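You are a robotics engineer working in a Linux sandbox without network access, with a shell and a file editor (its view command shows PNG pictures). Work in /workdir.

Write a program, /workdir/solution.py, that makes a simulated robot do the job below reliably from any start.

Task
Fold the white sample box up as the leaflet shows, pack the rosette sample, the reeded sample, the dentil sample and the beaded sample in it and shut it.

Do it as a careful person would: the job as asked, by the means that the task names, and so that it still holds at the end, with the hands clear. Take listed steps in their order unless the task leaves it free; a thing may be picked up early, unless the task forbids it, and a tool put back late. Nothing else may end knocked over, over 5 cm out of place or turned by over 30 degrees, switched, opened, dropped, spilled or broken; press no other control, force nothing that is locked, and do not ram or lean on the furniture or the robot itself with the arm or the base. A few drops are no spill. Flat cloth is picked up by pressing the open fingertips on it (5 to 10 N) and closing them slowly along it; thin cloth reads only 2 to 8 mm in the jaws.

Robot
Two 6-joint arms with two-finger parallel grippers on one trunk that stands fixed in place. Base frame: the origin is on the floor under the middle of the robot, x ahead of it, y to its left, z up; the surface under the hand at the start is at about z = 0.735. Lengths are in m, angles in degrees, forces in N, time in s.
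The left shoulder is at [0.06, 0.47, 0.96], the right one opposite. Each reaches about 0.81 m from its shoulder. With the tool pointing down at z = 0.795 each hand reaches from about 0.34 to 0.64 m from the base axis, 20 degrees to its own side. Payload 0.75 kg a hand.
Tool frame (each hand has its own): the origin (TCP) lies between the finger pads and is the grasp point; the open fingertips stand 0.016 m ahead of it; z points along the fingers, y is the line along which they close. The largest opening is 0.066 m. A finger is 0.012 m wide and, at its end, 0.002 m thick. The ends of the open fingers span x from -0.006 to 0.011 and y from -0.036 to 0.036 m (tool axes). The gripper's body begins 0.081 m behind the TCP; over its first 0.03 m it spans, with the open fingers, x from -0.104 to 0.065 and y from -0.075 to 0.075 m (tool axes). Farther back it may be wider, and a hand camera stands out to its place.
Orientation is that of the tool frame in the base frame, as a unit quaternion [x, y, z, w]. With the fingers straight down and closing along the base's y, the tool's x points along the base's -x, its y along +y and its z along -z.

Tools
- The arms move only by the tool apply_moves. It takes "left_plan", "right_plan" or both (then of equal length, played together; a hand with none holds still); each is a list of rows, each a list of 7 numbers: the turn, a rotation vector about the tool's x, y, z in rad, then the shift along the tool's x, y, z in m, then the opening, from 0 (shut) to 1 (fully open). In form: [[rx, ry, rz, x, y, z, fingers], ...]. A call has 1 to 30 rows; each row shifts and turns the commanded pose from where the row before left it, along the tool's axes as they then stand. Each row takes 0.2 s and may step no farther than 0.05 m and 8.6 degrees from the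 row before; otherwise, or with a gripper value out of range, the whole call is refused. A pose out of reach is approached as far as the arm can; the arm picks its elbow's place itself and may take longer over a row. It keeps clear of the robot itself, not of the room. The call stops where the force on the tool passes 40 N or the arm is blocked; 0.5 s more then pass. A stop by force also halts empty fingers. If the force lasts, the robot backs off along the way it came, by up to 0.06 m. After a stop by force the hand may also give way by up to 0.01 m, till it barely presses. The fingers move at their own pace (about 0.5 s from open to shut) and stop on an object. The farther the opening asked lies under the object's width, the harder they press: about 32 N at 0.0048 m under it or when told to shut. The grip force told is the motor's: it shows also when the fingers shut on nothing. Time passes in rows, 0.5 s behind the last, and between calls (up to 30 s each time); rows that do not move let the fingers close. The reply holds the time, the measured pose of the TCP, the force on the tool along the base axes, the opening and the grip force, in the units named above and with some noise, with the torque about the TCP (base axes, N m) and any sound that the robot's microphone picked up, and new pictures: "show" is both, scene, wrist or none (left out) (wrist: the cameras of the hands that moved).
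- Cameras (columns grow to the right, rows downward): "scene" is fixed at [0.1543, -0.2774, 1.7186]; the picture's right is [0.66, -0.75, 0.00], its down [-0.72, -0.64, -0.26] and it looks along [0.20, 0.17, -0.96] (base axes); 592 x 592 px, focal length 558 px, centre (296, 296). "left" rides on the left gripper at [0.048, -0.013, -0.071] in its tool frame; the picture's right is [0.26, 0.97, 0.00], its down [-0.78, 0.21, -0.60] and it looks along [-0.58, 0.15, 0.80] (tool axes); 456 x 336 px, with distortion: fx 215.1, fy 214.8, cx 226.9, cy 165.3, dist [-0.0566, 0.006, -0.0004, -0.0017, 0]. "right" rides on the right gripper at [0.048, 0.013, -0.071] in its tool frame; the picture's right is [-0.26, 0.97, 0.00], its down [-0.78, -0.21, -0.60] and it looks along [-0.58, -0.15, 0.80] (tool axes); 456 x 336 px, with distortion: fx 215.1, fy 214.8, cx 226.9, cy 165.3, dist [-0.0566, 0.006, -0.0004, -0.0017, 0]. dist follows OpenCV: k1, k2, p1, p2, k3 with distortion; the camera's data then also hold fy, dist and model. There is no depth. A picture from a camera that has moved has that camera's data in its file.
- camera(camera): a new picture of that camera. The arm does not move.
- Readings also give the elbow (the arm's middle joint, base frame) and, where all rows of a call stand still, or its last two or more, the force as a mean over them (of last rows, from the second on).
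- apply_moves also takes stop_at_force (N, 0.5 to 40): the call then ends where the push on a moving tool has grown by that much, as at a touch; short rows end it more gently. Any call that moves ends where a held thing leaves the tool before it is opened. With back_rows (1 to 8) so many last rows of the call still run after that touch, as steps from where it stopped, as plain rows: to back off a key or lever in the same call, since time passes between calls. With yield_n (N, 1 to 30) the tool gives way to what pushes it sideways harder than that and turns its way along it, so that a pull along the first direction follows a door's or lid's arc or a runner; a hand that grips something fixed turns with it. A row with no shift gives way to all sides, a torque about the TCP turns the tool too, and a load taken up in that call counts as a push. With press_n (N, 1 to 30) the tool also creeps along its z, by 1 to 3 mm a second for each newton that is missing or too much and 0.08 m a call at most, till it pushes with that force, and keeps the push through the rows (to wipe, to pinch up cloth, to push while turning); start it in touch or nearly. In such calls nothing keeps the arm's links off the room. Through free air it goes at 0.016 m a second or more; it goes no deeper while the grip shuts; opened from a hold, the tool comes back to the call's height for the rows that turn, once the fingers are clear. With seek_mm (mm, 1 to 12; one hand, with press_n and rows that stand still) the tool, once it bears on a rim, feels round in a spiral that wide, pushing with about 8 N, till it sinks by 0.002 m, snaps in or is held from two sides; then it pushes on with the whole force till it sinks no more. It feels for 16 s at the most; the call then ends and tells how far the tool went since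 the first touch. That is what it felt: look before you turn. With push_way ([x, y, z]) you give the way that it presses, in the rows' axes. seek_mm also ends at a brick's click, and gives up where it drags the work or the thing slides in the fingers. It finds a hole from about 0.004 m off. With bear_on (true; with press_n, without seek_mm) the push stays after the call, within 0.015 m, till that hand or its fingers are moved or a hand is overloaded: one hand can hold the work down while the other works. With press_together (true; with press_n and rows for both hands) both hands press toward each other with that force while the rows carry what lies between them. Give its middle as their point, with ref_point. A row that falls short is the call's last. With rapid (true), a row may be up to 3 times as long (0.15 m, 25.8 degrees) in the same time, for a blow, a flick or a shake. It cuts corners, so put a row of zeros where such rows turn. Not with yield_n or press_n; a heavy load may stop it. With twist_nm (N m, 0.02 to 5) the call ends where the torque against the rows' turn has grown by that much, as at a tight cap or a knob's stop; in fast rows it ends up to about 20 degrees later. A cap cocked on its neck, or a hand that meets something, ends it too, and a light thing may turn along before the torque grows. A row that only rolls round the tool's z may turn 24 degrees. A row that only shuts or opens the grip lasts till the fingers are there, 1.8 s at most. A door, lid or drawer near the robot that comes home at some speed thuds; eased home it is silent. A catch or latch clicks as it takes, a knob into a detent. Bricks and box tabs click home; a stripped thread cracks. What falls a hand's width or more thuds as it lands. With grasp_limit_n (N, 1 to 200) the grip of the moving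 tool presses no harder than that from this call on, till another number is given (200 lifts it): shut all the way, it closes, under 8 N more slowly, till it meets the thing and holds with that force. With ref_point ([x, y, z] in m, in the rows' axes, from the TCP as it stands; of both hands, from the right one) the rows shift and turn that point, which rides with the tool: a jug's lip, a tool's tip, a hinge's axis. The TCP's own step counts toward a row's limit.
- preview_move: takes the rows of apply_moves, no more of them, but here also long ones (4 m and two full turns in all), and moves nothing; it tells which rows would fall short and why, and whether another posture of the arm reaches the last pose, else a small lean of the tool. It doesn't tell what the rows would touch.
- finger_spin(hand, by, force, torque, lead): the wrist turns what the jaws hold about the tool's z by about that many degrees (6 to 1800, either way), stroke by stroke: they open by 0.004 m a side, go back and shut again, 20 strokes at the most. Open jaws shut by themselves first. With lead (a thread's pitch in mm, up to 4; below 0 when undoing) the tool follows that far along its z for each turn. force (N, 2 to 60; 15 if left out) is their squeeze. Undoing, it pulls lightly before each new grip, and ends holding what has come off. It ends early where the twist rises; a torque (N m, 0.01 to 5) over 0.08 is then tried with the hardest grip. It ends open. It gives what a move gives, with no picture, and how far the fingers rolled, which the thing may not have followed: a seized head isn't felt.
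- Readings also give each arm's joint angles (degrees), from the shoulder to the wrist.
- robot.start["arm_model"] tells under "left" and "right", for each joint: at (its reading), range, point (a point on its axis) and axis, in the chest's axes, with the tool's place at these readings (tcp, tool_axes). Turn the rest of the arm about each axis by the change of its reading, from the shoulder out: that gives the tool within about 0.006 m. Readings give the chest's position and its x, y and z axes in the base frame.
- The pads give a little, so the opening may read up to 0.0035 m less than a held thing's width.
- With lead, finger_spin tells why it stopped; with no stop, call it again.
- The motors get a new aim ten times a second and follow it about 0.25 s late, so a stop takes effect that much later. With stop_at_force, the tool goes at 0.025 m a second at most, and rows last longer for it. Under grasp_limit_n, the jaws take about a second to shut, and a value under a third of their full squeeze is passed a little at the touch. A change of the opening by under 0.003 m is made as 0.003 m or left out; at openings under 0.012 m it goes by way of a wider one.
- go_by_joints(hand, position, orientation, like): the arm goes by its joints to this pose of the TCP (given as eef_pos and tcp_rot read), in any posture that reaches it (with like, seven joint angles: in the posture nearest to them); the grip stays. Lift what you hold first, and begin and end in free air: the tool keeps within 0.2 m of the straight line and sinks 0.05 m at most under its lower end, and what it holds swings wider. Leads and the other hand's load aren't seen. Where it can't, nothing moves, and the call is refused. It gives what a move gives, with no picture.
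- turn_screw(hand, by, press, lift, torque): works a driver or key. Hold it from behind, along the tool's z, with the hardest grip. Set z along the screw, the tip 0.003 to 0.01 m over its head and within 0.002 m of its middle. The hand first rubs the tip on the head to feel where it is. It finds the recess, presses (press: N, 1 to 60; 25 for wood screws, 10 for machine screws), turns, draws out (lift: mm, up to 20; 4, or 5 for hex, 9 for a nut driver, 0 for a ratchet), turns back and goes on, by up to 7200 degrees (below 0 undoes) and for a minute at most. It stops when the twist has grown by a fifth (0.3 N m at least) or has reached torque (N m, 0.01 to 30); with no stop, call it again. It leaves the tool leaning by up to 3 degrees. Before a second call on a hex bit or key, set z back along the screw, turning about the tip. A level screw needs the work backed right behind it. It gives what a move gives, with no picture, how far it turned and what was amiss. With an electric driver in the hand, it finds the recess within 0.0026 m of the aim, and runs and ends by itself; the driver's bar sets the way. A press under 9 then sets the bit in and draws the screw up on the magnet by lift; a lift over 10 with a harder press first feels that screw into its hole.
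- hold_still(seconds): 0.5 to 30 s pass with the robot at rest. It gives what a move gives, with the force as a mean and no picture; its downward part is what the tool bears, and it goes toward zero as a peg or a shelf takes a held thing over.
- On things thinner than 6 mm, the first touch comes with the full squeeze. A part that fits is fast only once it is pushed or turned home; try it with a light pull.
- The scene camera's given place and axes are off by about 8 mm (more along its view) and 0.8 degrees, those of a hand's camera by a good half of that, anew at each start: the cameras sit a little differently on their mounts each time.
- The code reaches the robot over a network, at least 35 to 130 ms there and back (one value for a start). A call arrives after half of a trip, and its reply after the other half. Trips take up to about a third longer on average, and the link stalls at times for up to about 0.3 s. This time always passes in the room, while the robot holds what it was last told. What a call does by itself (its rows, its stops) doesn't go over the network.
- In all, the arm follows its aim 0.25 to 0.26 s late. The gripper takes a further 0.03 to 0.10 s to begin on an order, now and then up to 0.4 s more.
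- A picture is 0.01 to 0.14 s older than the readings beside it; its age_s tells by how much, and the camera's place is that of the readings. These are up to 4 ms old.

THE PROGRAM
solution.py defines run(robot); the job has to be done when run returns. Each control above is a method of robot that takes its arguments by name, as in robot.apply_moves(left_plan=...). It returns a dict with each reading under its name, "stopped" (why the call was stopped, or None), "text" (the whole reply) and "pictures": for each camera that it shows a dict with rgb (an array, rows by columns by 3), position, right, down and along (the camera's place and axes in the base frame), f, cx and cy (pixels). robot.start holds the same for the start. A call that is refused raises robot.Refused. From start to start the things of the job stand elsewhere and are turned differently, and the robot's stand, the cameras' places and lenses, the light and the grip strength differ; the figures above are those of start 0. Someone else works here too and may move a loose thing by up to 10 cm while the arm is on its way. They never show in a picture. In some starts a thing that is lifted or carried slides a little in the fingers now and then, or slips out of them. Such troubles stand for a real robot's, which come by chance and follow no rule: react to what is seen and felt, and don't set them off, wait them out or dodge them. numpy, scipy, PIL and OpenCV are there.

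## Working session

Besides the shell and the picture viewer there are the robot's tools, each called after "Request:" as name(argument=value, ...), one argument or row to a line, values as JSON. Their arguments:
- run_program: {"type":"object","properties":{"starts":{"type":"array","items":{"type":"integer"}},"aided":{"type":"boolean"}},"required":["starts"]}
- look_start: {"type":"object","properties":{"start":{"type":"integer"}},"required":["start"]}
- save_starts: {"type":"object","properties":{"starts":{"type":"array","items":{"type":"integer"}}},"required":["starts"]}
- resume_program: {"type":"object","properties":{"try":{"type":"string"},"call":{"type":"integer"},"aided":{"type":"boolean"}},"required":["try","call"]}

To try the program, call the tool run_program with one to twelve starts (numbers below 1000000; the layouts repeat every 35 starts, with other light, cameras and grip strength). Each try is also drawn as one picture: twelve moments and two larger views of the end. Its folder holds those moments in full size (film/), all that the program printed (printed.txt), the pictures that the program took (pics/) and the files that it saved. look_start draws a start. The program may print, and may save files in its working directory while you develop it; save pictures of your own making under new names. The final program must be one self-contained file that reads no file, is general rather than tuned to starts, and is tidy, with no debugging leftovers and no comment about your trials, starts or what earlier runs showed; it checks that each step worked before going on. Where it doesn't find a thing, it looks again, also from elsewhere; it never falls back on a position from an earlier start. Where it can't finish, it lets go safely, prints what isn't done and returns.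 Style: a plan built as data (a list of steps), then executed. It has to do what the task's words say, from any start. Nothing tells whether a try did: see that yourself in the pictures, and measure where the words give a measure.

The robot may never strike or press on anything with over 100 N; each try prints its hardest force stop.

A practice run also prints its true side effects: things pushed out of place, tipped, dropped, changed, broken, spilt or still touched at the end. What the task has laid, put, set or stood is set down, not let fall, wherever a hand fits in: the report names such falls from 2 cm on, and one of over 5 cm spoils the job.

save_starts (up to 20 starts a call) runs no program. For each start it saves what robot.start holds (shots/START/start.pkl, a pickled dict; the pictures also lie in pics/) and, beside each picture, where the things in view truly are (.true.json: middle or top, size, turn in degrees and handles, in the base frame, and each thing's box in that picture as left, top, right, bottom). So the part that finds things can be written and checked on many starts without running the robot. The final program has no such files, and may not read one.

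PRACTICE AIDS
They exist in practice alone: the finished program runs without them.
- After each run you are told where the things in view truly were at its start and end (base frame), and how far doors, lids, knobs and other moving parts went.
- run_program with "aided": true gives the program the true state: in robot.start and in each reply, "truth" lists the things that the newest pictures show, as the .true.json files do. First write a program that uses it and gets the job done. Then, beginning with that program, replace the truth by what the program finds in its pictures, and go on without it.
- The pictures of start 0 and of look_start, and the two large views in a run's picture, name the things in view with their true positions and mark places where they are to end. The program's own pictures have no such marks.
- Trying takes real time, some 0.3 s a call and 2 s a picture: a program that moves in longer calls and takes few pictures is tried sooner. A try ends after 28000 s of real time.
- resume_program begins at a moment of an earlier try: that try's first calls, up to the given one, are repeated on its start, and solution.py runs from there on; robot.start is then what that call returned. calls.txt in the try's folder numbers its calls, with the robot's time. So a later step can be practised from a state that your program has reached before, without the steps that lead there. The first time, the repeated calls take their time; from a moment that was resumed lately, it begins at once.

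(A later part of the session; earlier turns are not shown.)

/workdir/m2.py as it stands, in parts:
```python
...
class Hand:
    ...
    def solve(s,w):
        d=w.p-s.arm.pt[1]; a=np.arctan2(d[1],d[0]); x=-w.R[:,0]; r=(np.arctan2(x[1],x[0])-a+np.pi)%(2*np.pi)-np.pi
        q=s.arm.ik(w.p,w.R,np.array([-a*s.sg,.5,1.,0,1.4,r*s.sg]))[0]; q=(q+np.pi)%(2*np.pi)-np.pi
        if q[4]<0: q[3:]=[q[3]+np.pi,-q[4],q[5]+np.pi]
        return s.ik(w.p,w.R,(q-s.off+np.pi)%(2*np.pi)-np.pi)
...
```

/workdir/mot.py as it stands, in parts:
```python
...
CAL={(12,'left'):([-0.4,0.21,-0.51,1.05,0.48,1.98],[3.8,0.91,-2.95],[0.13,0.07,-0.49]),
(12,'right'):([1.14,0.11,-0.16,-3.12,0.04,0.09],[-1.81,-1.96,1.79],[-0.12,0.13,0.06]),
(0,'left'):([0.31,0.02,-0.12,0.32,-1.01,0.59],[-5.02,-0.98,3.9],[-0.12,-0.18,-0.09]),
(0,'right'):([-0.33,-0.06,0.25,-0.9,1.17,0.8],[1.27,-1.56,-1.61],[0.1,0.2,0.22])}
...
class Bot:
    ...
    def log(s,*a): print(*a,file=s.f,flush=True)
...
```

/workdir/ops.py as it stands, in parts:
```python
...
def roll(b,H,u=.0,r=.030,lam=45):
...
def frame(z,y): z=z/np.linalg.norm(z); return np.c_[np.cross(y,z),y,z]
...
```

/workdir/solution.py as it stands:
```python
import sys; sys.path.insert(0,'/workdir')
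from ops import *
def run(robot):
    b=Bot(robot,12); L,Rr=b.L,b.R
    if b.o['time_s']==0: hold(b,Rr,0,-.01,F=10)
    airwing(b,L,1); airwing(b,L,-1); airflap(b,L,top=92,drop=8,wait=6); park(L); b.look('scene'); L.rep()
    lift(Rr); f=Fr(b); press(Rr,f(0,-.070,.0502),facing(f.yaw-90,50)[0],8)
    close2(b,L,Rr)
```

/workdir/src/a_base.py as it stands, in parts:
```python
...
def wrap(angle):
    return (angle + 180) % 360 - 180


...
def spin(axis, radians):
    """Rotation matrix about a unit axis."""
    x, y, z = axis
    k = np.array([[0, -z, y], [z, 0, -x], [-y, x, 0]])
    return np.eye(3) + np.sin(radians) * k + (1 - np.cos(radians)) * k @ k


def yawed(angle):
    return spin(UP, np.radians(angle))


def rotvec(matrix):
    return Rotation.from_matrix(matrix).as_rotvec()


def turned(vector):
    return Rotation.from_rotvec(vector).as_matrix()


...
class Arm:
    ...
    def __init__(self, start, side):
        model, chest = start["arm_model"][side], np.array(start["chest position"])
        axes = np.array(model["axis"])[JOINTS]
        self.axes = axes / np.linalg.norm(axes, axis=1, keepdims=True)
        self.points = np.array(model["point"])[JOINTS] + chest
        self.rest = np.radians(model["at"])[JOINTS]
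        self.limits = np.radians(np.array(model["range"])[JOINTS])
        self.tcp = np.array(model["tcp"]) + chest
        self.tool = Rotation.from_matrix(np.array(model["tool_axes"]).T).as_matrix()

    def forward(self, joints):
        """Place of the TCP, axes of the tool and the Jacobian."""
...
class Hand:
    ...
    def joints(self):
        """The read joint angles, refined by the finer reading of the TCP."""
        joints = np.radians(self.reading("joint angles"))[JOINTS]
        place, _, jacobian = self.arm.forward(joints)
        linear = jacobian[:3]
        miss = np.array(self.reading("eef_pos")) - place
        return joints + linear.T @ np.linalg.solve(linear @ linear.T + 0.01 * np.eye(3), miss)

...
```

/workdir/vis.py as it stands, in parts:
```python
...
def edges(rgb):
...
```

View /tmp/t.png

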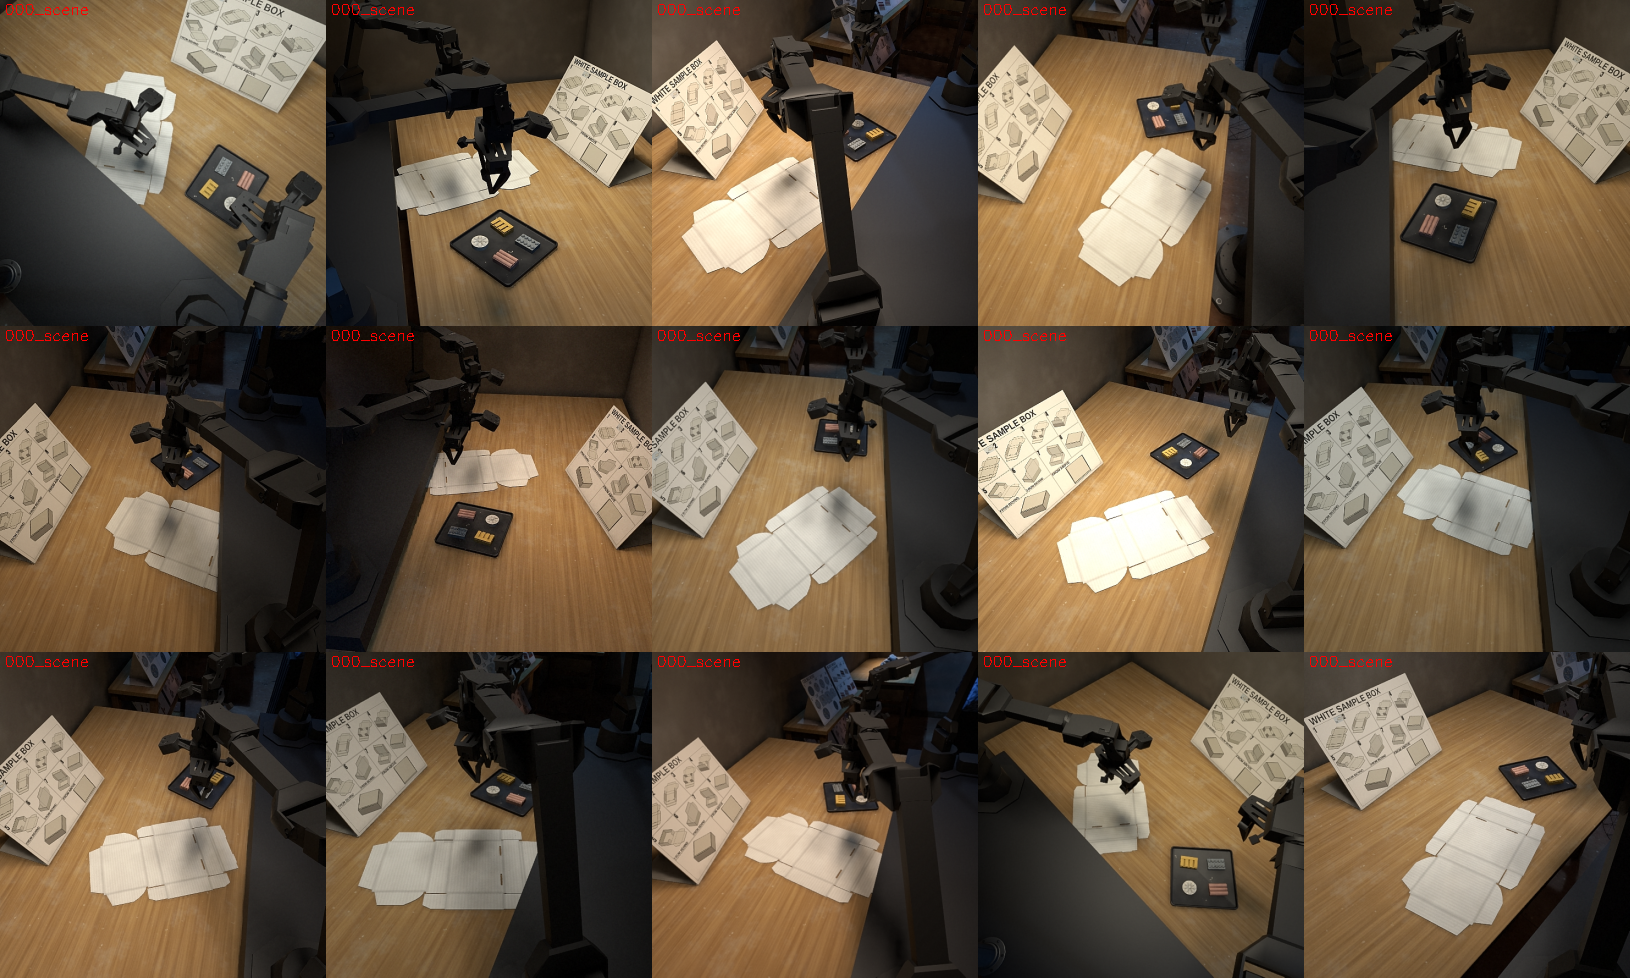

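```bash
cd /workdir; cat > src/b_box.py <<'EOF'


# ------------------------------------------------------------------------------ the box's shape

SIDE, EAR, FRONT, BACK, LID, WING, FLAP = 0.0916, 0.068, -0.0715, 0.0717, 0.1184, 0.087, 0.252
FOLD, INNER = -0.1187, -0.1252      # the two hinges along the top of the front wall
SIDES = {1: "right", -1: "left"}

Panel = namedtuple("Panel", "parent outward hinge outline")


def cut_blank():
    """The panels of the flat blank: which way and how far out each hinge lies, and the outline."""
    def whole(*half):
        return np.vstack([half, np.array(half)[::-1] * [-1, 1]])

    panels = {
        "base": Panel(None, None, None, whole((0.0925, -0.0725), (0.0925, 0.0727))),
        "front wall": Panel("base", (0, -1), -FRONT, whole((0.0925, -0.1197), (0.0925, -0.0705))),
        "wall top": Panel("front wall", (0, -1), -FOLD, whole((0.089, -0.1264), (0.089, -0.1175))),
        "inner wall": Panel("wall top", (0, -1), -INNER, whole(
            (0.034, -0.170), (0.035, -0.173), (0.067, -0.173), (0.068, -0.170), (0.0865, -0.170), (0.089, -0.124))),
        "back wall": Panel("base", (0, 1), BACK, whole((0.0925, 0.0707), (0.0925, 0.1188))),
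        "lid": Panel("back wall", (0, 1), LID, whole((0.0885, 0.1172), (0.0885, 0.253))),
        "lid flap": Panel("lid", (0, 1), FLAP, whole((0.083, 0.251), (0.072, 0.290))),
    }
    for sign, side in SIDES.items():
        def half(*corners):
            return (np.array(corners) * [sign, 1])[::sign]

        panels[f"{side} side"] = Panel("base", (sign, 0), SIDE, half(
            (0.0905, -0.069), (0.1395, -0.069), (0.1395, 0.069), (0.0905, 0.069)))
        panels[f"{side} front ear"] = Panel(f"{side} side", (0, -1), EAR, half(
            (0.0955, -0.067), (0.0955, -0.1272), (0.128, -0.1272), (0.1378, -0.1075), (0.1378, -0.067)))
        panels[f"{side} back ear"] = Panel(f"{side} side", (0, 1), EAR, half(
            (0.0955, 0.067), (0.1378, 0.067), (0.1378, 0.103), (0.128, 0.1225), (0.0955, 0.1225)))
        panels[f"{side} lid wing"] = Panel("lid", (sign, 0), WING, half(
            (0.086, 0.1235), (0.096, 0.126), (0.104, 0.1312), (0.1115, 0.1398), (0.1183, 0.150),
            (0.1275, 0.1675), (0.1275, 0.230), (0.086, 0.246)))
    return panels


def dotted(outline, gap=0.003):
    """Points along an outline, each with the way that the outline runs there."""
    points, ways = [], []
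    for start, end in zip(outline, np.roll(outline, -1, axis=0)):
        length = np.linalg.norm(end - start)
        count = int(np.ceil(length / gap))
        points.append(start + np.outer((np.arange(count) + 0.5) / count, end - start))
        ways.append(np.tile((end - start) / length, (count, 1)))
    return np.vstack(points), np.vstack(ways)


PANELS = cut_blank()
DOTS = [dotted(panel.outline) for panel in PANELS.values()]
RIM, RIM_WAY = (np.vstack(part) for part in zip(*DOTS))
RIM_PANEL = np.concatenate([np.full(len(points), i) for i, (points, _) in enumerate(DOTS)])


@dataclass(frozen=True)
class Box:
    """Where the box stands and how far each of its hinges is folded."""
    x: float = 0.0
    y: float = 0.0
    yaw: float = 0.0
    angles: dict = field(default_factory=dict)

    def __getitem__(self, hinge):
        return self.angles.get(hinge, 0.0)

    def folded(self, angles):
        return replace(self, angles={**self.angles, **angles})

    def placed(self, pose):
        return Box(*pose, self.angles)

    @property
    def pose(self):
        return np.array([self.x, self.y, self.yaw])

    def way(self, u, v, z=0.0):
        """A direction of the box's frame, in the base frame."""
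        return yawed(self.yaw) @ [u, v, z]

    def at(self, u, v, z=0.0):
        return np.array([self.x, self.y, TABLE]) + self.way(u, v, z)

    def frames(self):
        """For each panel the turn and shift that take its middle plane from the blank to its place."""
        frames = {"base": (yawed(self.yaw), self.at(0, 0, CARD / 2))}
        for name, panel in list(PANELS.items())[1:]:
            (turn, shift), outward = frames[panel.parent], np.append(panel.outward, 0)
            own = spin((outward[1], -outward[0], 0), np.radians(self[name]))
            frames[name] = turn @ own, shift + turn @ (outward - own @ outward) * panel.hinge
        return frames

    def rim(self, eye):
        """Points round each panel's face that is turned toward an eye, and the way the rim runs."""
        turns, shifts = (np.array(part) for part in zip(*self.frames().values()))
        facing = np.sign(((eye - shifts) * turns[:, :, 2]).sum(axis=1))
        shifts = shifts + turns[:, :, 2] * facing[:, None] * CARD / 2
        flat = turns[RIM_PANEL, :, :2]
        return (np.einsum("nij,nj->ni", flat, RIM) + shifts[RIM_PANEL],
                np.einsum("nij,nj->ni", flat, RIM_WAY) * facing[RIM_PANEL, None])
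EOF
cat > src/c_vision.py <<'EOF'


# ------------------------------------------------------------------------------------ vision

def sample(image, pixels):
    """Values of an image at the nearest pixels; 0 outside it."""
    x, y = np.rint(pixels).astype(int).T
    inside = (x >= 0) & (y >= 0) & (x < image.shape[1]) & (y < image.shape[0])
    return (image[y * inside, x * inside].T * inside).T


@dataclass(frozen=True)
class Camera:
    place: np.ndarray
    axes: np.ndarray            # columns: right, down, along
    focal: np.ndarray
    centre: np.ndarray
    size: tuple                 # rows, columns
    dist: tuple = (0.0,) * 5

    def nudged(self, change):
        """Shifted and turned a little, in the base frame's axes."""
        return replace(self, place=self.place + change[:3], axes=turned(change[3:6]) @ self.axes)

    def project(self, points):
        local = (points - self.place) @ self.axes
        x, y = np.clip(local[..., :2] / np.maximum(local[..., 2:], 0.001), -3, 3).T
        k1, k2, p1, p2, k3 = self.dist
        r = np.minimum(x * x + y * y, 4)
        swell = 1 + r * (k1 + r * (k2 + r * k3))
        return np.array([x * swell + 2 * p1 * x * y + p2 * (r + 2 * x * x),
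                         y * swell + p1 * (r + 2 * y * y) + 2 * p2 * x * y]).T * self.focal + self.centre

    def cover(self, points):
        """Mask of the pixels that the box covers, from the points round its panels."""
        mask = np.zeros(self.size, np.uint8)
        pixels = np.rint(self.project(points) * 16).astype(np.int32)
        for panel in range(len(PANELS)):
            cv2.fillPoly(mask, [pixels[RIM_PANEL == panel]], 1, shift=4)
        return mask

    def silhouette(self, box):
        """Which rim points stand against the background, their pixels and their outward normals."""
        points, ways = box.rim(self.place)
        pixels = self.project(points)
        along = self.project(points + ways * 0.001) - pixels
        normals = along[:, ::-1] * [-1, 1] / (np.linalg.norm(along, axis=1, keepdims=True) + 1e-9)
        free = 1 - self.cover(points)
        chosen = np.nonzero(sample(free, pixels + 2 * normals) & sample(free, pixels + 4 * normals))[0]
        return chosen, pixels[chosen], normals[chosen]


class View:
    """A picture, with its pixels told apart as card or wood."""

    def __init__(self, picture, hand=None):
        rgb = cv2.GaussianBlur(np.asarray(picture["rgb"], np.float32), (0, 0), 0.8) + 2
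        self.hand = hand
        self.told = Camera(np.array(picture["position"]),
                           Rotation.from_matrix(np.array([picture[k] for k in ("right", "down", "along")]).T).as_matrix(),
                           np.array([picture["f"], picture.get("fy", picture["f"])]),
                           np.array([picture["cx"], picture["cy"]]) - 0.5,
                           rgb.shape[:2], tuple(picture.get("dist", Camera.dist)))
        self.joints = hand and hand.joints()
        self.colour = rgb / self.wood_colour(rgb)
        red, _, blue = np.moveaxis(self.colour, 2, 0)
        paleness = np.log(blue / red)
        self.card = (paleness > 0.25) & (blue > 0.6)
        self.wood = (np.abs(paleness) < 0.17) & (red > 0.3)
        self.edges, self.normals = self.find_edges(blue - red)

    @staticmethod
    def wood_colour(rgb):
        """The table is the broad warm thing in every picture."""
        pixels = rgb[::3, ::3].reshape(-1, 3)
        pixels = pixels[pixels[:, 0] > 0.45 * np.percentile(pixels[:, 0], 90)]
        ratio = pixels[:, 2] / pixels[:, 0]
        return np.median(pixels[ratio < np.percentile(ratio, 15) * 1.2], axis=0)

    def find_edges(self, pale):
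        """Points where card meets wood, finer than a pixel, with their normals toward the wood."""
        slope = np.dstack([cv2.Sobel(pale, cv2.CV_32F, *order) / 8 for order in ((1, 0), (0, 1))])
        steep = np.linalg.norm(slope, axis=2)
        y, x = np.nonzero(steep[3:-3, 3:-3] > 0.04) + np.array([[3], [3]])
        points, normals = np.column_stack([x, y]), -slope[y, x] / steep[y, x, None]
        before, here, after = (ndimage.map_coordinates(steep, (points + d * normals).T[::-1], order=1)
                               for d in (-1, 0, 1))
        points = points + normals * (0.5 * (before - after) / np.minimum(before - 2 * here + after, -1e-6))[:, None]
        keep = ((here >= before) & (here > after) & sample(self.card, points - 2 * normals)
                & (sample(self.wood, points + 2.5 * normals) | sample(self.wood, points + 4 * normals)))
        return points[keep], normals[keep]

    def calibrated(self, zero, mount):
        """The camera's true place, given the joints' zero errors and its own on the mount."""
        (read, read_axes), (true, true_axes) = (self.hand.arm.forward(self.joints + z)[:2] for z in (0, zero))
        turn = true_axes @ read_axes.T
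        camera = replace(self.told, place=true + turn @ (self.told.place - read), axes=turn @ self.told.axes)
        return camera.nudged(np.append(true_axes @ mount[:3], true_axes @ mount[3:]))

    @property
    def camera(self):
        return self.calibrated(self.hand.zero, self.hand.mount) if self.hand else self.told


def search_box(views, box, middle, spans, strides):
    """The pose on a grid round a middle pose at which the box's outline best parts card from wood."""
    above = Camera(np.array([0, 0, 5.0]), np.diag([1.0, -1, -1]), np.full(2, 2000.0), np.full(2, 200.0), (400, 400))
    model = box.placed((0, 0, 0))
    chosen, _, normals = above.silhouette(model)
    pick = np.linspace(0, len(chosen) - 1, 90).astype(int)
    points = model.rim(above.place)[0][chosen[pick]]
    outward = np.column_stack([normals[pick] * [1, -1], np.zeros(len(pick))]) * max(0.006, strides[0])
    xs, ys, yaws = (m + np.arange(-span, span + stride / 2, stride)
                    for m, span, stride in zip(middle, spans, (strides[0], *strides)))
    grid = np.array([(x, y, 0) for x in xs for y in ys])
    best, cameras = (-np.inf, None), [view.camera for view in views]
    for yaw in yaws:
        score = 0
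        for view, camera in zip(views, cameras):
            inner, outer = (camera.project((grid[:, None] + (points + d * outward) @ yawed(yaw).T).reshape(-1, 3))
                            for d in (-1, 1))
            votes = 1.0 * (sample(view.card, inner) & sample(view.wood, outer)) - 0.7 * sample(view.wood, inner)
            score = score + votes.reshape(len(grid), -1).mean(axis=1)
        best = max(best, (score.max(), (*grid[score.argmax(), :2], yaw)))
    return box.placed(best[1]), best[0]


Fit = namedtuple("Fit", "box camera information matched agreement")


def fit_box(view, box, hinges=(), camera_slack=(0.0004, 0.002), box_slack=(0.02, 5.0), reach=8.0):
    """Pull the box's silhouette onto the picture's edges: its pose, some hinges and the camera give way."""
    slack = np.array([camera_slack[0]] * 3 + [camera_slack[1]] * 3 + [box_slack[0]] * 2 + [box_slack[1]]
                     + [8.0] * len(hinges))
    told, state = view.camera, np.zeros(len(slack))

    def unpack(state):
        change = state * slack
        angles = {name: box[name] + angle for name, angle in zip(hinges, change[9:])}
        return told.nudged(change), box.placed(box.pose + change[6:9]).folded(angles)

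    def misses(state):
        camera, moved = unpack(state)
        return ((camera.project(moved.rim(camera.place)[0][chosen]) - targets) * normals).sum(axis=1)

    for within in np.geomspace(reach, 1.0, 9):
        camera, moved = unpack(state)
        chosen, pixels, normals = camera.silhouette(moved)
        weight = 2 * within + 3
        gaps, nearest = cKDTree(np.hstack([view.edges, view.normals * weight])).query(np.hstack([pixels, normals * weight]))
        near = gaps < 2 * within + 1
        if near.sum() < 20:
            return Fit(box, told, None, 0, 0.0)
        chosen, normals, targets = chosen[near], normals[near], view.edges[nearest[near]]
        miss = misses(state)
        jacobian = np.column_stack([(misses(state + step) - miss) / 0.001 for step in np.eye(len(state)) * 0.001])
        weighted = jacobian.T / (2 * (miss ** 2 + (within / 2) ** 2)) / 4
        information = weighted @ jacobian
        state = state - np.linalg.solve(information + np.eye(len(state)), weighted @ miss + state)
    camera, moved = unpack(state)
    _, pixels, normals = camera.silhouette(moved)
    wrong = sample(view.wood, pixels - 3 * normals) & sample(camera.cover(moved.rim(camera.place)[0]), pixels - 5 * normals)
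    wrong = wrong | sample(view.card, pixels + 3 * normals) & sample(view.card, pixels - 3 * normals)
    matched = int((np.abs(miss) < 1).sum())
    return Fit(moved, camera, information / np.outer(slack, slack), matched, matched / (matched + wrong.sum() + 1))
EOF
cat > build.sh <<'EOF'
cd /workdir; cat src/[a-z]_*.py > main.py
EOF
sh build.sh
cat > dv.py <<'EOF'
"dev helpers for offline vision"
import pickle,json,glob,sys,time,numpy as np,cv2
import main as M
np.set_printoptions(precision=3,suppress=True,linewidth=170)
class Fake:
    def __init__(s,start): s.start=start
def labels(v):
    im=np.clip(v.colour*[163,124,79],0,255).astype(np.uint8); o=(im*.6).astype(np.uint8)
    o[v.card]+=np.uint8([0,0,100]); o[v.wood]+=np.uint8([0,60,0])
    for p in np.rint(v.edges).astype(int): o[p[1],p[0]]=(255,255,0)
    return o[...,::-1].copy()
def overlay(v,box,cam=None,sc=2,im=None):
    cam=cam or v.camera
    im=np.clip(v.colour*[163,124,79],0,255).astype(np.uint8)[...,::-1] if im is None else im
    im=cv2.resize(im,None,fx=sc,fy=sc,interpolation=cv2.INTER_CUBIC)
    for p in np.rint((v.edges+.5)*sc-.5).astype(int): im[p[1],p[0]]=(0,255,255)
    for p in cam.silhouette(box)[1]: cv2.circle(im,tuple(int(x) for x in np.rint((p+.5)*sc-.5)),1,(255,0,0),-1)
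    return im
def mosaic(ims,cols,out='/tmp/t.png',sc=1):
    H=max(i.shape[0] for i in ims);W=max(i.shape[1] for i in ims); m=np.zeros((-(-len(ims)//cols)*H,cols*W,3),np.uint8)
    for k,i in enumerate(ims): m[k//cols*H:k//cols*H+i.shape[0],k%cols*W:k%cols*W+i.shape[1]]=i
    cv2.imwrite(out,cv2.resize(m,None,fx=sc,fy=sc,interpolation=cv2.INTER_AREA))
def truth0(k):
    T={}
    for c in('scene','left','right'):
        for t in json.load(open(f'/workdir/shots/{k}/pics/000_{c}.true.json'))['things']: T[t['name']]=t
    return T
EOF
cat > t1.py <<'EOF'
from dv import *
ims=[]
for k in range(35):
    st=pickle.load(open(f'shots/{k}/start.pkl','rb')); rig=M.Rig(Fake(st)); T=truth0(k)['white sample box']
    t=time.time()
    vs=[M.View(st['pictures']['scene']),M.View(st['pictures']['left'],rig.left),M.View(st['pictures']['right'],rig.right)]
    b,s=M.search_box(vs[:1],M.Box(),(.38,.1,0),(.18,.27,180),(.015,6))
    b2,s2=M.search_box(vs[:1],b,b.pose,(.015,.015,6),(.005,2))
    print(k,round(s,2),round(s2,2),np.round((b2.pose[:2]-T['centre'][:2])*1e3),round(M.wrap(b2.yaw-T['yaw'])),round(time.time()-t,1),end=' | ')
    if k%3==2: print()
    if k in(0,2,6,8,13,20): ims+=[cv2.resize(labels(vs[0]),(336,336)),labels(vs[1])]
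mosaic([np.hstack(ims[i:i+2]) for i in range(0,len(ims),2)],2)
EOF
python3 t1.py
```

```text
0 0.58 0.6 [18. -5.] 1 1.2 | 1 0.6 0.4 [-16. -52.] 1 1.1 | 2 0.68 0.7 [-26.   5.] -1 1.1 | 
3 0.91 0.81 [-1. -8.] 0 1.1 | 4 0.51 0.42 [13. 33.] 0 1.1 | 5 0.64 0.63 [28. 10.] -1 1.0 | 
6 0.64 0.61 [ 3. 13.] 1 0.7 | 7 0.94 0.9 [ 7. -4.] -1 0.9 | 8 0.94 0.96 [-3.  0.] 0 1.0 | 
9 0.73 0.73 [ 7. -6.] 1 0.8 | 10 0.87 0.92 [-12.  -5.] 0 1.1 | 11 0.63 0.44 [8. 5.] -2 0.8 | 
12 0.69 0.54 [  2. -23.] 1 1.0 | 13 0.69 0.65 [4. 0.] 0 0.9 | 14 0.94 0.96 [ 1. 14.] 0 0.8 | 
15 0.64 0.59 [27. -4.] -1 0.8 | 16 0.9 0.9 [17. -3.] 1 0.8 | 17 0.49 0.37 [35. 18.] 1 0.7 | 
18 0.7 0.44 [10. 19.] -2 0.8 | 19 0.81 0.8 [ 23. -10.] 0 0.8 | 20 0.7 0.6 [15. 14.] 0 1.1 | 
21 0.66 0.6 [ 26. -12.] 0 1.1 | 22 0.43 0.43 [ 6. -1.] 0 1.1 | 23 0.86 0.52 [16.  4.] 0 1.1 | 
24 0.76 0.46 [-22.  24.] 0 1.1 | 25 0.66 0.59 [27. -3.] -1 1.1 | 26 0.5 0.51 [-22.  14.] -1 1.1 | 
27 0.46 0.47 [-12.  -1.] -2 1.1 | 28 0.64 0.57 [-7. 23.] 1 1.1 | 29 0.79 0.66 [8. 6.] 0 1.0 | 
30 0.48 0.49 [ 2. 16.] 0 1.2 | 31 0.49 0.49 [-25. -42.] 0 1.1 | 32 0.51 0.51 [  5. -11.] 1 1.1 | 
33 0.58 0.58 [-28.  -4.] -1 1.1 | 34 0.77 0.74 [ 9. -9.] -1 1.1 | 
```

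View /tmp/t.png

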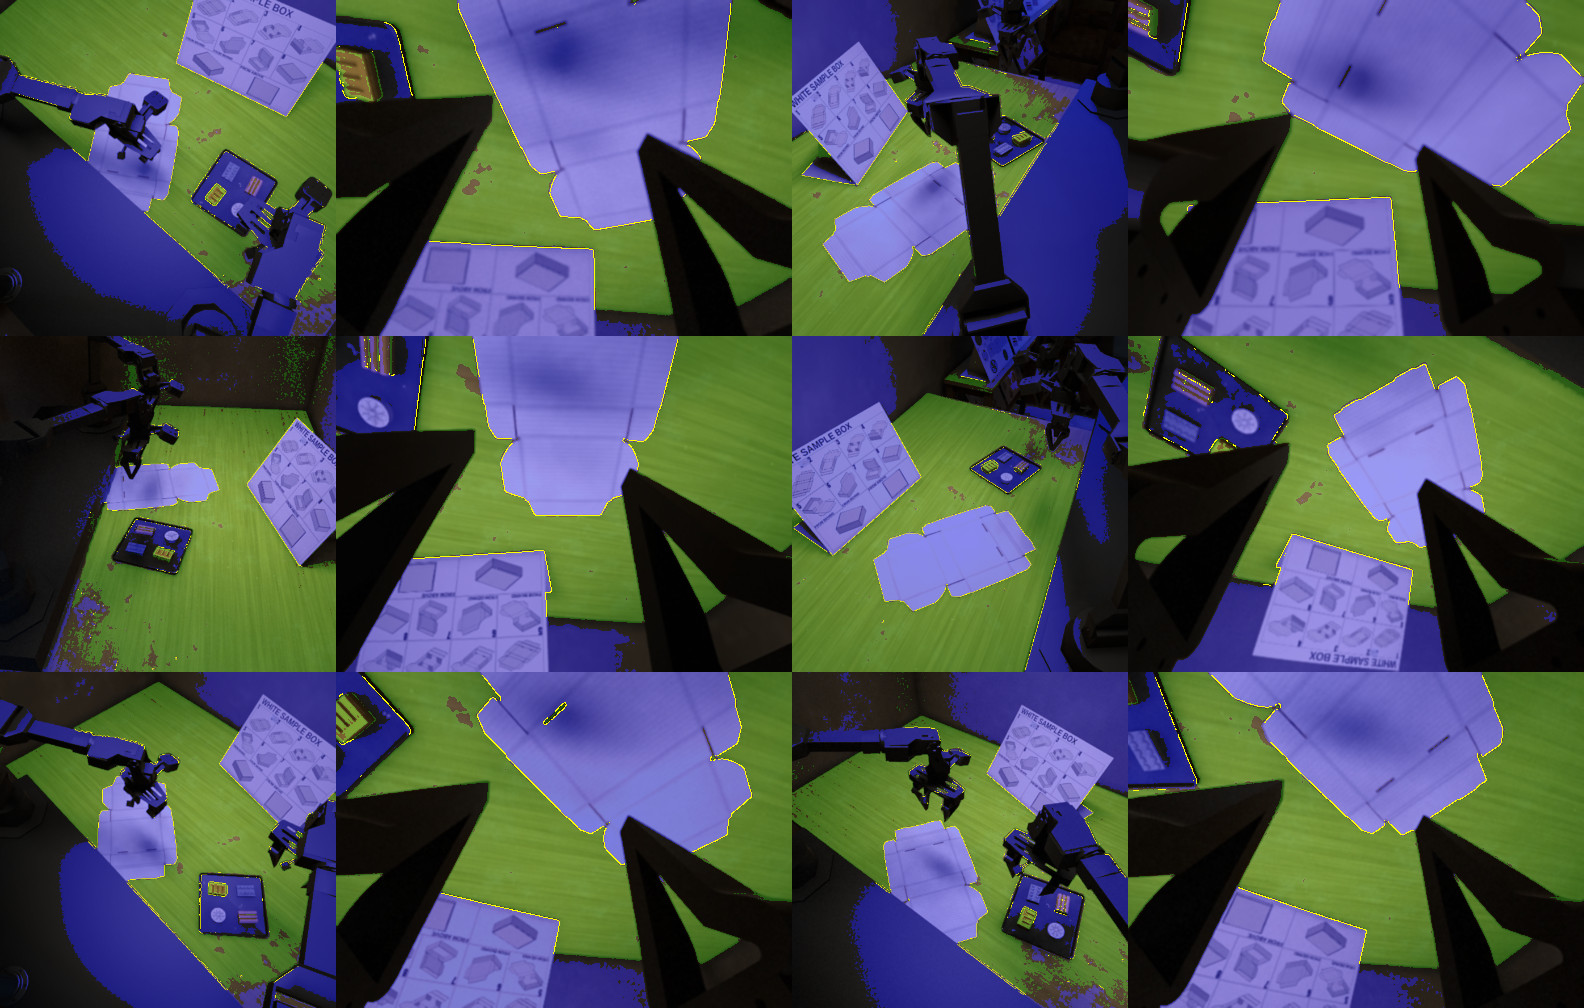

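```bash
cd /workdir; cat > src/d_calib.py <<'EOF'


class Calibration:
    """Finds the joints' zero errors and the cameras' seats from pictures of the flat blank."""

    SPREAD = np.array([0.03] * 6 + [0.004] * 3 + [0.008] * 3)       # of one hand's unknowns

    def __init__(self, hands):
        self.hands, self.shots, self.poses = hands, [], []

    def begin(self, box):
        """Start a series of pictures during which the blank lies still."""
        self.poses.append(box.pose)

    def add(self, view):
        box = Box(*self.poses[-1])
        box = search_box([view], box, box.pose, (0.066, 0.066, 9), (0.006, 3))[0]
        fit = fit_box(view, box, camera_slack=(0.01, 0.05), box_slack=(1e-5, 1e-3), reach=10)
        if fit.matched < 120 or fit.agreement < 0.8:
            return False
        spread = np.linalg.inv(fit.information[:6, :6] + np.eye(6)) + np.diag([0.0003] * 3 + [0.001] * 3) ** 2
        self.shots.append((view, fit, np.linalg.cholesky(np.linalg.inv(spread)).T, len(self.poses) - 1))
        return True

    def misses(self, state):
        errors, poses = state[:24].reshape(2, 12) * self.SPREAD, state[24:].reshape(-1, 3)
        rows = [state[:24]]
        for view, fit, weight, series in self.shots:
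            error, box = errors[self.hands.index(view.hand)], Box(*poses[series])
            camera, turn = view.calibrated(error[:6], error[6:]), yawed(box.yaw - fit.box.yaw)
            seen = box.at(0, 0) + turn @ (fit.camera.place - fit.box.at(0, 0))
            rows.append(weight @ np.append(seen - camera.place, rotvec(turn @ fit.camera.axes @ camera.axes.T)))
        return np.concatenate(rows)

    def solve(self):
        """Set the hands' errors; returns the blank and how badly each picture fits."""
        known = [np.append(hand.zero, hand.mount) / self.SPREAD for hand in self.hands]
        result = least_squares(self.misses, np.concatenate(known + self.poses), x_scale="jac")
        for hand, error in zip(self.hands, result.x[:24].reshape(2, 12) * self.SPREAD):
            hand.zero, hand.mount = error[:6], error[6:]
        self.poses = list(result.x[24:].reshape(-1, 3))
        self.result = result
        return Box(*self.poses[-1]), (result.fun[24:].reshape(-1, 6) ** 2).sum(axis=1)
EOF
sh build.sh
cat > t2.py <<'EOF'
from dv import *
from mot import CAL
for k in (0,12):
    L=pickle.load(open(f'runs/004_start{k}/log.pkl','rb')); rig=M.Rig(Fake(L[0])); T=L[0]['truth'][0]
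    cal=M.Calibration([rig.left,rig.right]); cal.begin(M.Box(T['centre'][0]+.02,T['centre'][1]-.02,T['yaw']+2)); t=time.time(); n=0
    for o in L[1:]:
        for h in (rig.left,rig.right):
            if h.side in o.get('pictures',{}):
                rig.reply=o; v=M.View(o['pictures'][h.side],h); ok=cal.add(v); n+=1
                if ok and len(cal.shots)%10==1: cal.solve()
    b,chi=cal.solve(); print(n,len(chi),time.time()-t,b,T['centre'],T['yaw']); print(np.round(chi)); print([(s[1].matched,round(s[1].agreement,2)) for s in cal.shots][:12])
    for h in (rig.left,rig.right): print(np.degrees(h.zero),h.mount[:3]*1e3,np.degrees(h.mount[3:]),CAL[k,h.side])
EOF
python3 t2.py
```

```text
44 37 11.237109899520874 Box(x=np.float64(0.2914705626283732), y=np.float64(0.018096445952984208), yaw=np.float64(-59.26510941179769), angles={}) [0.292, 0.02, 0.736] -59.0
[ 3.  2.  3. 13.  8.  2. 15. 22. 11.  2.  4.  5.  1.  5.  5.  2.  3.  5.  2.  3. 32.  2.  0.  4.  5.  1.  3.  2.  2.  1.  1.  1.  4.  3.  4.  2.  3.]
[(250, np.float64(0.96)), (146, np.float64(0.95)), (148, np.float64(0.94)), (220, np.float64(1.0)), (231, np.float64(0.97)), (160, np.float64(0.95)), (224, np.float64(0.99)), (127, np.float64(0.98)), (191, np.float64(0.98)), (176, np.float64(0.98)), (260, np.float64(0.97)), (163, np.float64(0.99))]
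[ 0.5136  0.144  -0.2747  0.2602 -0.9465  0.6484] [-5.5042 -1.1485  3.4366] [-0.1083 -0.0801 -0.0238] ([0.31, 0.02, -0.12, 0.32, -1.01, 0.59], [-5.02, -0.98, 3.9], [-0.12, -0.18, -0.09])
[-0.3255 -0.4328  0.7353 -1.0097  1.113   0.8964] [ 1.5214 -1.2552 -1.4105] [0.0805 0.1821 0.0864] ([-0.33, -0.06, 0.25, -0.9, 1.17, 0.8], [1.27, -1.56, -1.61], [0.1, 0.2, 0.22])
44 38 12.875987768173218 Box(x=np.float64(0.34441653932320754), y=np.float64(0.05064184173001421), yaw=np.float64(-99.08250016924069), angles={}) [0.343, 0.053, 0.736] -99.0
[ 1.  3. 23. 19.  5.  2.  3.  2.  3.  2.  2.  8.  4.  5.  4.  1.  3.  3.  1.  4. 13.  2.  6.  6. 14.  2.  8. 17. 14.  6.  3.  8.  9.  6. 11. 12.  3. 10.]
[(299, np.float64(0.97)), (224, np.float64(0.99)), (127, np.float64(0.93)), (201, np.float64(0.99)), (208, np.float64(0.99)), (228, np.float64(0.99)), (171, np.float64(0.99)), (195, np.float64(0.99)), (271, np.float64(0.99)), (253, np.float64(0.98)), (244, np.float64(0.96)), (239, np.float64(0.98))]
[-0.3042  0.1178 -0.348   0.9882  0.4194  2.2355] [ 3.8642  1.2521 -2.6796] [ 0.0942  0.1097 -0.1743] ([-0.4, 0.21, -0.51, 1.05, 0.48, 1.98], [3.8, 0.91, -2.95], [0.13, 0.07, -0.49])
[ 0.9645  0.0117 -0.0531 -3.1515  0.0977  0.0998] [-1.8472 -1.8543  2.1274] [-0.1313  0.1809  0.0247] ([1.14, 0.11, -0.16, -3.12, 0.04, 0.09], [-1.81, -1.96, 1.79], [-0.12, 0.13, 0.06])
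```

```bash
cd /workdir; for r in 018 019 020 021 022 023 024 031; do echo "# $r"; sed -n '4,$p' runs/${r}_start12/solution.py; done; tail -3 runs/031_start12/calls.txt | cut -c1-200; grep -h STOP runs/*/log.txt | sort | uniq -c | sort -rn | head -12
```

```text
# 018
    b=Bot(robot,12); L,Rr=b.L,b.R
    f=Fr(b); h=f(-.0916,0,.0015); N=az(180+f.yaw); A,s=facing(115,42); op=.03
    def P(a,r=.038,d=.0015): a=np.radians(a); return h+N*(r*np.cos(a)+d*np.sin(a))+up(r*np.sin(a)-d*np.cos(a))
    def arc(a0,a1): L.go(*[W(P(a),A,op,s,n=1) for a in np.linspace(a0,a1,int(abs(a1-a0)/9)+2)[1:]])
    L.ex*=0
    for top,wait in ((117,0),(117,10),(117,30),(100,30),(135,0),(150,0),(150,10)):
        arc(55 if b.n else 117,top); L.settle(.002,2,free=False); a=b.T['left side']['now']
        if wait: robot.hold_still(seconds=wait)
        L.ex*=0; arc(top,55); r=b.T['left side']['now']; robot.hold_still(seconds=5); b.look('left')
        b.log(top,wait,a,'->',r,b.T['left side']['now'])
# 019
    b=Bot(robot,12); L,Rr=b.L,b.R
    t=np.array(b.T['sample tray']['centre']); t[2]=.739
    park(L)
    drag(Rr,t,[.40,-.45,.739],aim(120))
    for i in range(3):
        if abs(Fr(b).yaw+90)>4: turn(b,np.array([.318+.058,0.04]),-90+3*np.sign(-90-Fr(b).yaw))
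    park(Rr)
    hold(b,L,0,0,(.318,.05),F=0); lift(L)
    pinch(b,L,'left side',(-.1395,0),180,.048,tilt=42); park(L)
    hold(b,Rr,.0,0)
    sweep(b,L,Fr(b),(-.0916,0),180,.038,16,144,44,90,op=.02)
    park(L); lift(Rr)
    hold(b,Rr,0,0,(.318,-.05),F=0); lift(Rr)
    pinch(b,Rr,'right side',(.1395,0),0,.048,tilt=42); park(Rr)
    hold(b,L,.0,0)
    sweep(b,Rr,Fr(b),(.0916,0),0,.038,16,144,44,-90,op=.02)
    park(Rr); lift(L); hold(b,L,-.025,0)
    ear(b,Rr,1,1); ear(b,Rr,1,-1); park(Rr); lift(L); park(L)
    hold(b,Rr,.025,0,(.318,.04))
    ear(b,L,-1,1); ear(b,L,-1,-1); park(L); lift(Rr); park(Rr); b.look('scene')
# 020
    b=Bot(robot,12); L,Rr=b.L,b.R
    lift(L); park(L); park(Rr)
    carry(b,Rr,1,-.03,(.35,-.01),0)
    hold(b,L,0,.15,F=8)
    ear(b,Rr,1,-1); ear(b,Rr,-1,-1); park(Rr); lift(L)
    hold(b,Rr,0,-.145,F=8)
    ear(b,L,1,1); ear(b,L,-1,1); park(L); lift(Rr); park(Rr); b.look('scene')
# 021
    b=Bot(robot,12); L,Rr=b.L,b.R
    park(L)
    pinch(b,Rr,'inner',(0,-.170),-90,.045,tilt=42); park(Rr)
    f=Fr(b); press(L,f(-.045,0.005,.003),facing(90,28,out=180)[0],12)
    roll(b,Rr,.025); park(Rr); lift(L); park(L); b.look('scene')
# 022
    b=Bot(robot,12); L,Rr=b.L,b.R; H=Rr
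    f=Fr(b); A=facing(f.yaw-90,0)[0]; s=facing(f.yaw-90,0)[1]
    b.log(H.at(s)-f(.025,-.0715),H.at(-s)-f(.025,-.0715))
    X=lambda a,z:f(.025,-.0715+a,z)
    H.go(W(X(-.0015,.022),A,.026,s,n=2),grasp_limit_n=200); H.rep('open')
    H.go(W(X(-.0015,.009),A,.026,s,n=5,F=(0,0,-3))); H.rep('down'); b.log(H.at(s)-f(.025,-.0715),H.at(-s)-f(.025,-.0715))
    H.go(W(X(-.0015,.009),A,.018,s,n=2),W(X(-.0015,.009),A,.0095,s,n=4,g=0)); H.rep('squeeze'); b.wait(3); H.rep('held'); b.log(H.at(s)-f(.025,-.0715),H.at(-s)-f(.025,-.0715))
    b.look('right')
    P=X(.00325,.01); H.go(W(P,A,.03,n=3),W(P+up(.06),A,.03,n=3)); H.rep('free')
# 023
    b=Bot(robot,12); L,Rr=b.L,b.R; H=Rr
    f=Fr(b); A=facing(f.yaw-90,0)[0]
    b.log(b.o['text'][:1500]); b.log(list(b.o))
    X=lambda a,z:f(.0,-.0715+a,z)
    H.go(W(X(-.01,.08),A,.066)); b.look('right')
    press(H,X(.005,.0515),aim(f.yaw+180),10); b.log(b.o['text'][:300]); b.log(H.at()-X(0,0))
    H.go(W(X(.005,.0515),aim(f.yaw+180),F=(0,0,-20),n=4)); H.rep('20'); b.log(H.at()-X(0,0))
    lift(H); H.rep('free'); H.travel(W(X(-.01,.09),A,.066));  b.look('right')
# 024
    b=Bot(robot,12); L,Rr=b.L,b.R
    lift(L); park(L)
    carry(b,Rr,-1,.04,(.485,0,90)); park(Rr)
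    pinch(b,L,'wing',(.1275,.195),0,.0405,tilt=42); park(L)
    hold(b,Rr,0,.19)
    sweep(b,L,Fr(b),(.087,.195),0,.031,16,152,44,90,op=.02)
    park(L); lift(Rr)
    pinch(b,Rr,'wing',(-.1275,.195),180,.0405,tilt=42); park(Rr)
    hold(b,L,0,.19)
    sweep(b,Rr,Fr(b),(-.087,.195),180,.031,16,152,44,-90,op=.02)
    park(Rr); lift(L); park(L)
    carry(b,Rr,-1,.04,(.35,-.06,0)); park(Rr)
    pinch(b,L,'flap',(0,.290),90,.038,tilt=42); park(L)
    hold(b,Rr,0,.17)
    sweep(b,L,Fr(b),(0,.252),90,.029,16,156,44,90,op=.02)
    park(L); lift(Rr); hold(b,Rr,0,.02,F=10)
    prelift(b,L); park(L); b.look('scene')
# 031
    b=Bot(robot,12); L,Rr=b.L,b.R
    lift(L); park(L); park(Rr)
    carry(b,Rr,-1,.0,(.35,-.06,0)); park(Rr)
    pinch(b,L,'flap',(0,.290),90,.038,tilt=42); park(L)
    hold(b,Rr,0,-.01,F=10)
    raise_(b,L); b.look('scene')
    airwing(b,L,1); b.look('scene'); airwing(b,L,-1); b.look('scene'); airflap(b,L); park(L); b.look('scene'); L.rep()
254 560.7 s hold_still
255 564.6 s apply_moves
256 564.6 s camera
      3 STOP stopped in row 5 (left hand): the force on the tool passed its limit at 40 N (the readings are from after the stop); the commanded pose is now the measured one
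      3 STOP stopped in row 2 (left hand): the held thing left the tool; the commanded pose is now the measured one
      2 STOP stopped in row 5 (left hand): the force on the tool passed its limit at 42 N (the readings are from after the stop); the commanded pose is now the measured one
      2 STOP stopped in row 2 (left hand): the force on the tool passed its limit at 40 N (the readings are from after the stop); the commanded pose is now the measured one
      1 STOP stopped in row 8 (left hand): the force on the tool passed its limit at 40 N (the readings are from after the stop); the commanded pose is now the mea
      1 STOP stopped in row 6 (right hand): the force on the tool passed its limit at 40 N (the readings are from after the stop); the commanded pose is now the me
      1 STOP stopped in row 6 (left hand): the held thing left the tool; the commanded pose is now the measured one
      1 STOP stopped in row 5 (right hand): the force on the tool passed its limit at 40 N (the readings are from after the stop); the commanded pose is now the me
      1 STOP stopped in row 5 (left hand): the force on the tool passed its limit at 48 N (the readings are from after the stop); the commanded pose is now the measured one
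      1 STOP stopped in row 4 (right hand): the force on the tool passed its limit at 41 N (the readings are from after the stop); the commanded pose is now the me
      1 STOP stopped in row 3 (right hand): the force on the tool passed its limit at 40 N (the readings are from after the stop); the commanded pose is now the me
      1 STOP stopped in row 3 (left hand): the force on the tool passed its limit at 48 N (the readings are from after the stop); the commanded pose is now the mea
```

```bash
cd /workdir; for r in 029 030; do echo "# $r"; sed -n '4,$p' runs/${r}_start12/solution.py; sed -E 's/(rs|ls|rfe|lfe|rbe|lbe|wt|iw|fw)=[0-9]+ //g' runs/${r}_start12/log.txt | tail -22 | cut -c1-150; done
```

```text
# 029
    b=Bot(robot,12); L,Rr=b.L,b.R
    if b.o["time_s"]==0: park(L); press(Rr,Fr(b)(0,-.070,.0502),facing(-90,50)[0],8)
    close(b,L,Rr,Fr(b))
restored /workdir/runs/028_start12/state.pkl
start l 3 e [-0.5 -1.  -1.4] F [-2  1 -7] op 0.0 18.1 | 0.349 -0.067 y1 bw=41 llw=92 rlw=88 lf=66
(70, 4) l 4 e [-1.1 -2.4 -0.6] F [-1  3 -8] op 0.0 17.6 | 0.349 -0.067 y1 bw=71 llw=92 l=2 rlw=88 lf=61
(89, 15) l 5 e [-0.5 -0.1 -1.7] F [-8 12  5] op 0.0 18.2 | 0.349 -0.067 y1 t1 bw=90 llw=92 l=9 rlw=88 lf=61
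(89, 40) l 6 e [ 1.2  0.7 -2.6] F [0 5 7] op 0.0243 0.2 | 0.349 -0.067 y1 bw=91 llw=92 l=38 rlw=88 lf=61
(89, 62) l 7 e [ 0.8  2.2 -3.7] F [-6 11  7] op 0.0622 0.7 | 0.349 -0.068 y1 bw=90 llw=92 l=62 rlw=88 lf=61
lift r 8 e [-3.4 -3.9 -1.6] F [-1 -1 -9] op 0.0 17.4 | 0.349 -0.068 y0 bw=90 llw=92 l=62 rlw=88 lf=61
ready r 12 e [-0.5 -0.4 -0.7] F [1 1 5] op 0.0 17.7 | 0.348 -0.069 y0 bw=90 llw=92 l=62 rlw=88 lf=61
tucked r 13 e [-0.4  0.6  0.5] F [ -9 -10   6] op 0.0 16.7 | 0.349 -0.065 y1 bw=85 llw=92 l=73 rlw=88 lf=89
tucked l 13 e [ 0.9  1.2 -3.8] F [-6 10  8] op 0.0625 0.8 | 0.349 -0.065 y1 bw=85 llw=92 l=73 rlw=88 lf=89
in l 14 e [ 1.2  3.2 -6.2] F [-7 14  6] op 0.0592 0.0 | 0.350 -0.063 y1 bw=87 llw=91 l=88 rlw=88 lf=90
in r 14 e [-2.6 -1.3 -2.3] F [-3 -3  5] op 0.0 17.3 | 0.350 -0.063 y1 bw=87 llw=91 l=88 rlw=88 lf=90
away r 15 e [-2.  -0.1 -2. ] F [ 9  4 -7] op 0.0 17.3 | 0.349 -0.064 y1 bw=87 llw=91 l=88 rlw=88 lf=90
down l 16 e [-0.3  2.2 -2.3] F [-10  16  15] op 0.0563 0.0 | 0.349 -0.064 y1 bw=91 llw=91 l=92 rlw=88 lf=88
press r 19 e [-2.3 -2.7 -4.7] F [-2 -1 11] op 0.0 16.8 | 0.349 -0.065 y1 bw=91 llw=91 l=92 rlw=88 lf=88
lift l 20 e [-0.2  4.  -5.6] F [-1  1 -7] op 0.0565 0.1 | 0.349 -0.065 y1 bw=90 llw=91 l=93 rlw=88 lf=88
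lift r 22 e [-1.6  0.5 -0.5] F [-1  0 -8] op 0.0 16.9 | 0.348 -0.067 y1 bw=88 llw=91 l=94 rlw=88 lf=85
lift r 23 e [-0.8 -1.   3.2] F [ 0  2 -7] op 0.0 17.3 | 0.348 -0.067 y1 bw=88 llw=91 l=94 rlw=88 lf=85
rest l 24 e [1.2 0.8 6.2] F [ 3 -5 -1] op 0.0565 0.2 | 0.348 -0.067 y1 bw=88 llw=91 l=94 rlw=88 lf=85
# 030
    b=Bot(robot,12); L,Rr=b.L,b.R
    if b.o["time_s"]==0: park(L); press(Rr,Fr(b)(0,-.070,.0502),facing(-90,50)[0],8)
    close(b,L,Rr,Fr(b))
restored /workdir/runs/028_start12/state.pkl
start l 3 e [ 0.7 -0.8 -1. ] F [-3  1 -8] op 0.0 18.1 | 0.349 -0.067 y1 bw=41 llw=92 rlw=88 lf=66
(70, 4) l 4 e [-1.5 -2.4 -0.6] F [-1  2 -9] op 0.0 17.6 | 0.349 -0.067 y1 bw=71 llw=92 l=2 rlw=88 lf=61
(89, 15) l 5 e [ 0.9 -0.1 -1.7] F [-8 12  5] op 0.0 18.2 | 0.349 -0.067 y1 t1 bw=90 llw=92 l=10 rlw=88 lf=61
(89, 40) l 6 e [ 2.   0.6 -2.6] F [-1  5  8] op 0.0245 0.2 | 0.349 -0.067 y1 bw=91 llw=92 l=38 rlw=88 lf=61
(89, 62) l 7 e [ 1.5  0.9 -2.1] F [-7 10  7] op 0.0595 1.3 | 0.349 -0.067 y1 bw=90 llw=92 l=62 rlw=88 lf=61
lift r 8 e [-3.2 -4.  -1.8] F [-1 -1 -9] op 0.0 17.4 | 0.349 -0.068 y1 bw=90 llw=92 l=62 rlw=88 lf=61
ready r 10 e [-0.5  1.2  0.4] F [-7 -7  2] op 0.0 17.1 | 0.349 -0.068 y1 bw=90 llw=92 l=63 rlw=88 lf=61
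tucked r 11 e [-0.1  3.1  1.4] F [-5 -8  5] op 0.0 17.1 | 0.348 -0.068 y0 bw=90 llw=92 l=64 rlw=88 lf=112
tucked l 11 e [ 1.6 -0.4 -2.5] F [-2  6  7] op 0.062 0.0 | 0.348 -0.068 y0 bw=90 llw=92 l=64 rlw=88 lf=112
in l 12 e [ 1.7  1.1 -0.5] F [-7 15 13] op 0.0597 0.4 | 0.349 -0.067 y0 bw=90 llw=92 l=66 rlw=88 lf=111
in r 12 e [ 0.4  1.7 -1.3] F [ 0 -8  4] op 0.0 17.9 | 0.349 -0.067 y0 bw=90 llw=92 l=66 rlw=88 lf=111
in l 13 e [2.2 1.7 3.4] F [-11  22  18] op 0.059 0.0 | 0.349 -0.068 y0 bw=91 llw=92 l=68 rlw=88 lf=109
in r 13 e [ 0.8 -1.  -3.7] F [ 3 -6  2] op 0.0 17.3 | 0.349 -0.068 y0 bw=91 llw=92 l=68 rlw=88 lf=109
in l 14 e [2.7 1.8 6.3] F [-12  26  22] op 0.0585 0.0 | 0.350 -0.069 y0 bw=91 llw=92 l=70 rlw=88 lf=106
in r 14 e [-0.1 -3.6 -5.1] F [ 4 -9  1] op 0.0 17.1 | 0.350 -0.069 y0 bw=91 llw=92 l=70 rlw=88 lf=106
away r 15 e [-0.9  1.1 -1.3] F [10  8 -7] op 0.0 17.8 | 0.347 -0.067 y0 bw=88 llw=92 l=94 rlw=88 lf=86
down l 16 e [-0.4  1.9 -2.9] F [-10  15  10] op 0.0568 0.6 | 0.347 -0.068 y0 bw=90 llw=92 l=92 rlw=88 lf=88
lift l 19 e [ 2.   1.5 -7. ] F [-1  1 -8] op 0.0565 0.0 | 0.347 -0.066 y0 bw=88 llw=92 l=94 rlw=88 lf=86
rest l 20 e [ 3.7 -0.4  1. ] F [ 4 -4 -4] op 0.0565 0.1 | 0.347 -0.066 y0 bw=88 llw=92 l=94 rlw=88 lf=86
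```

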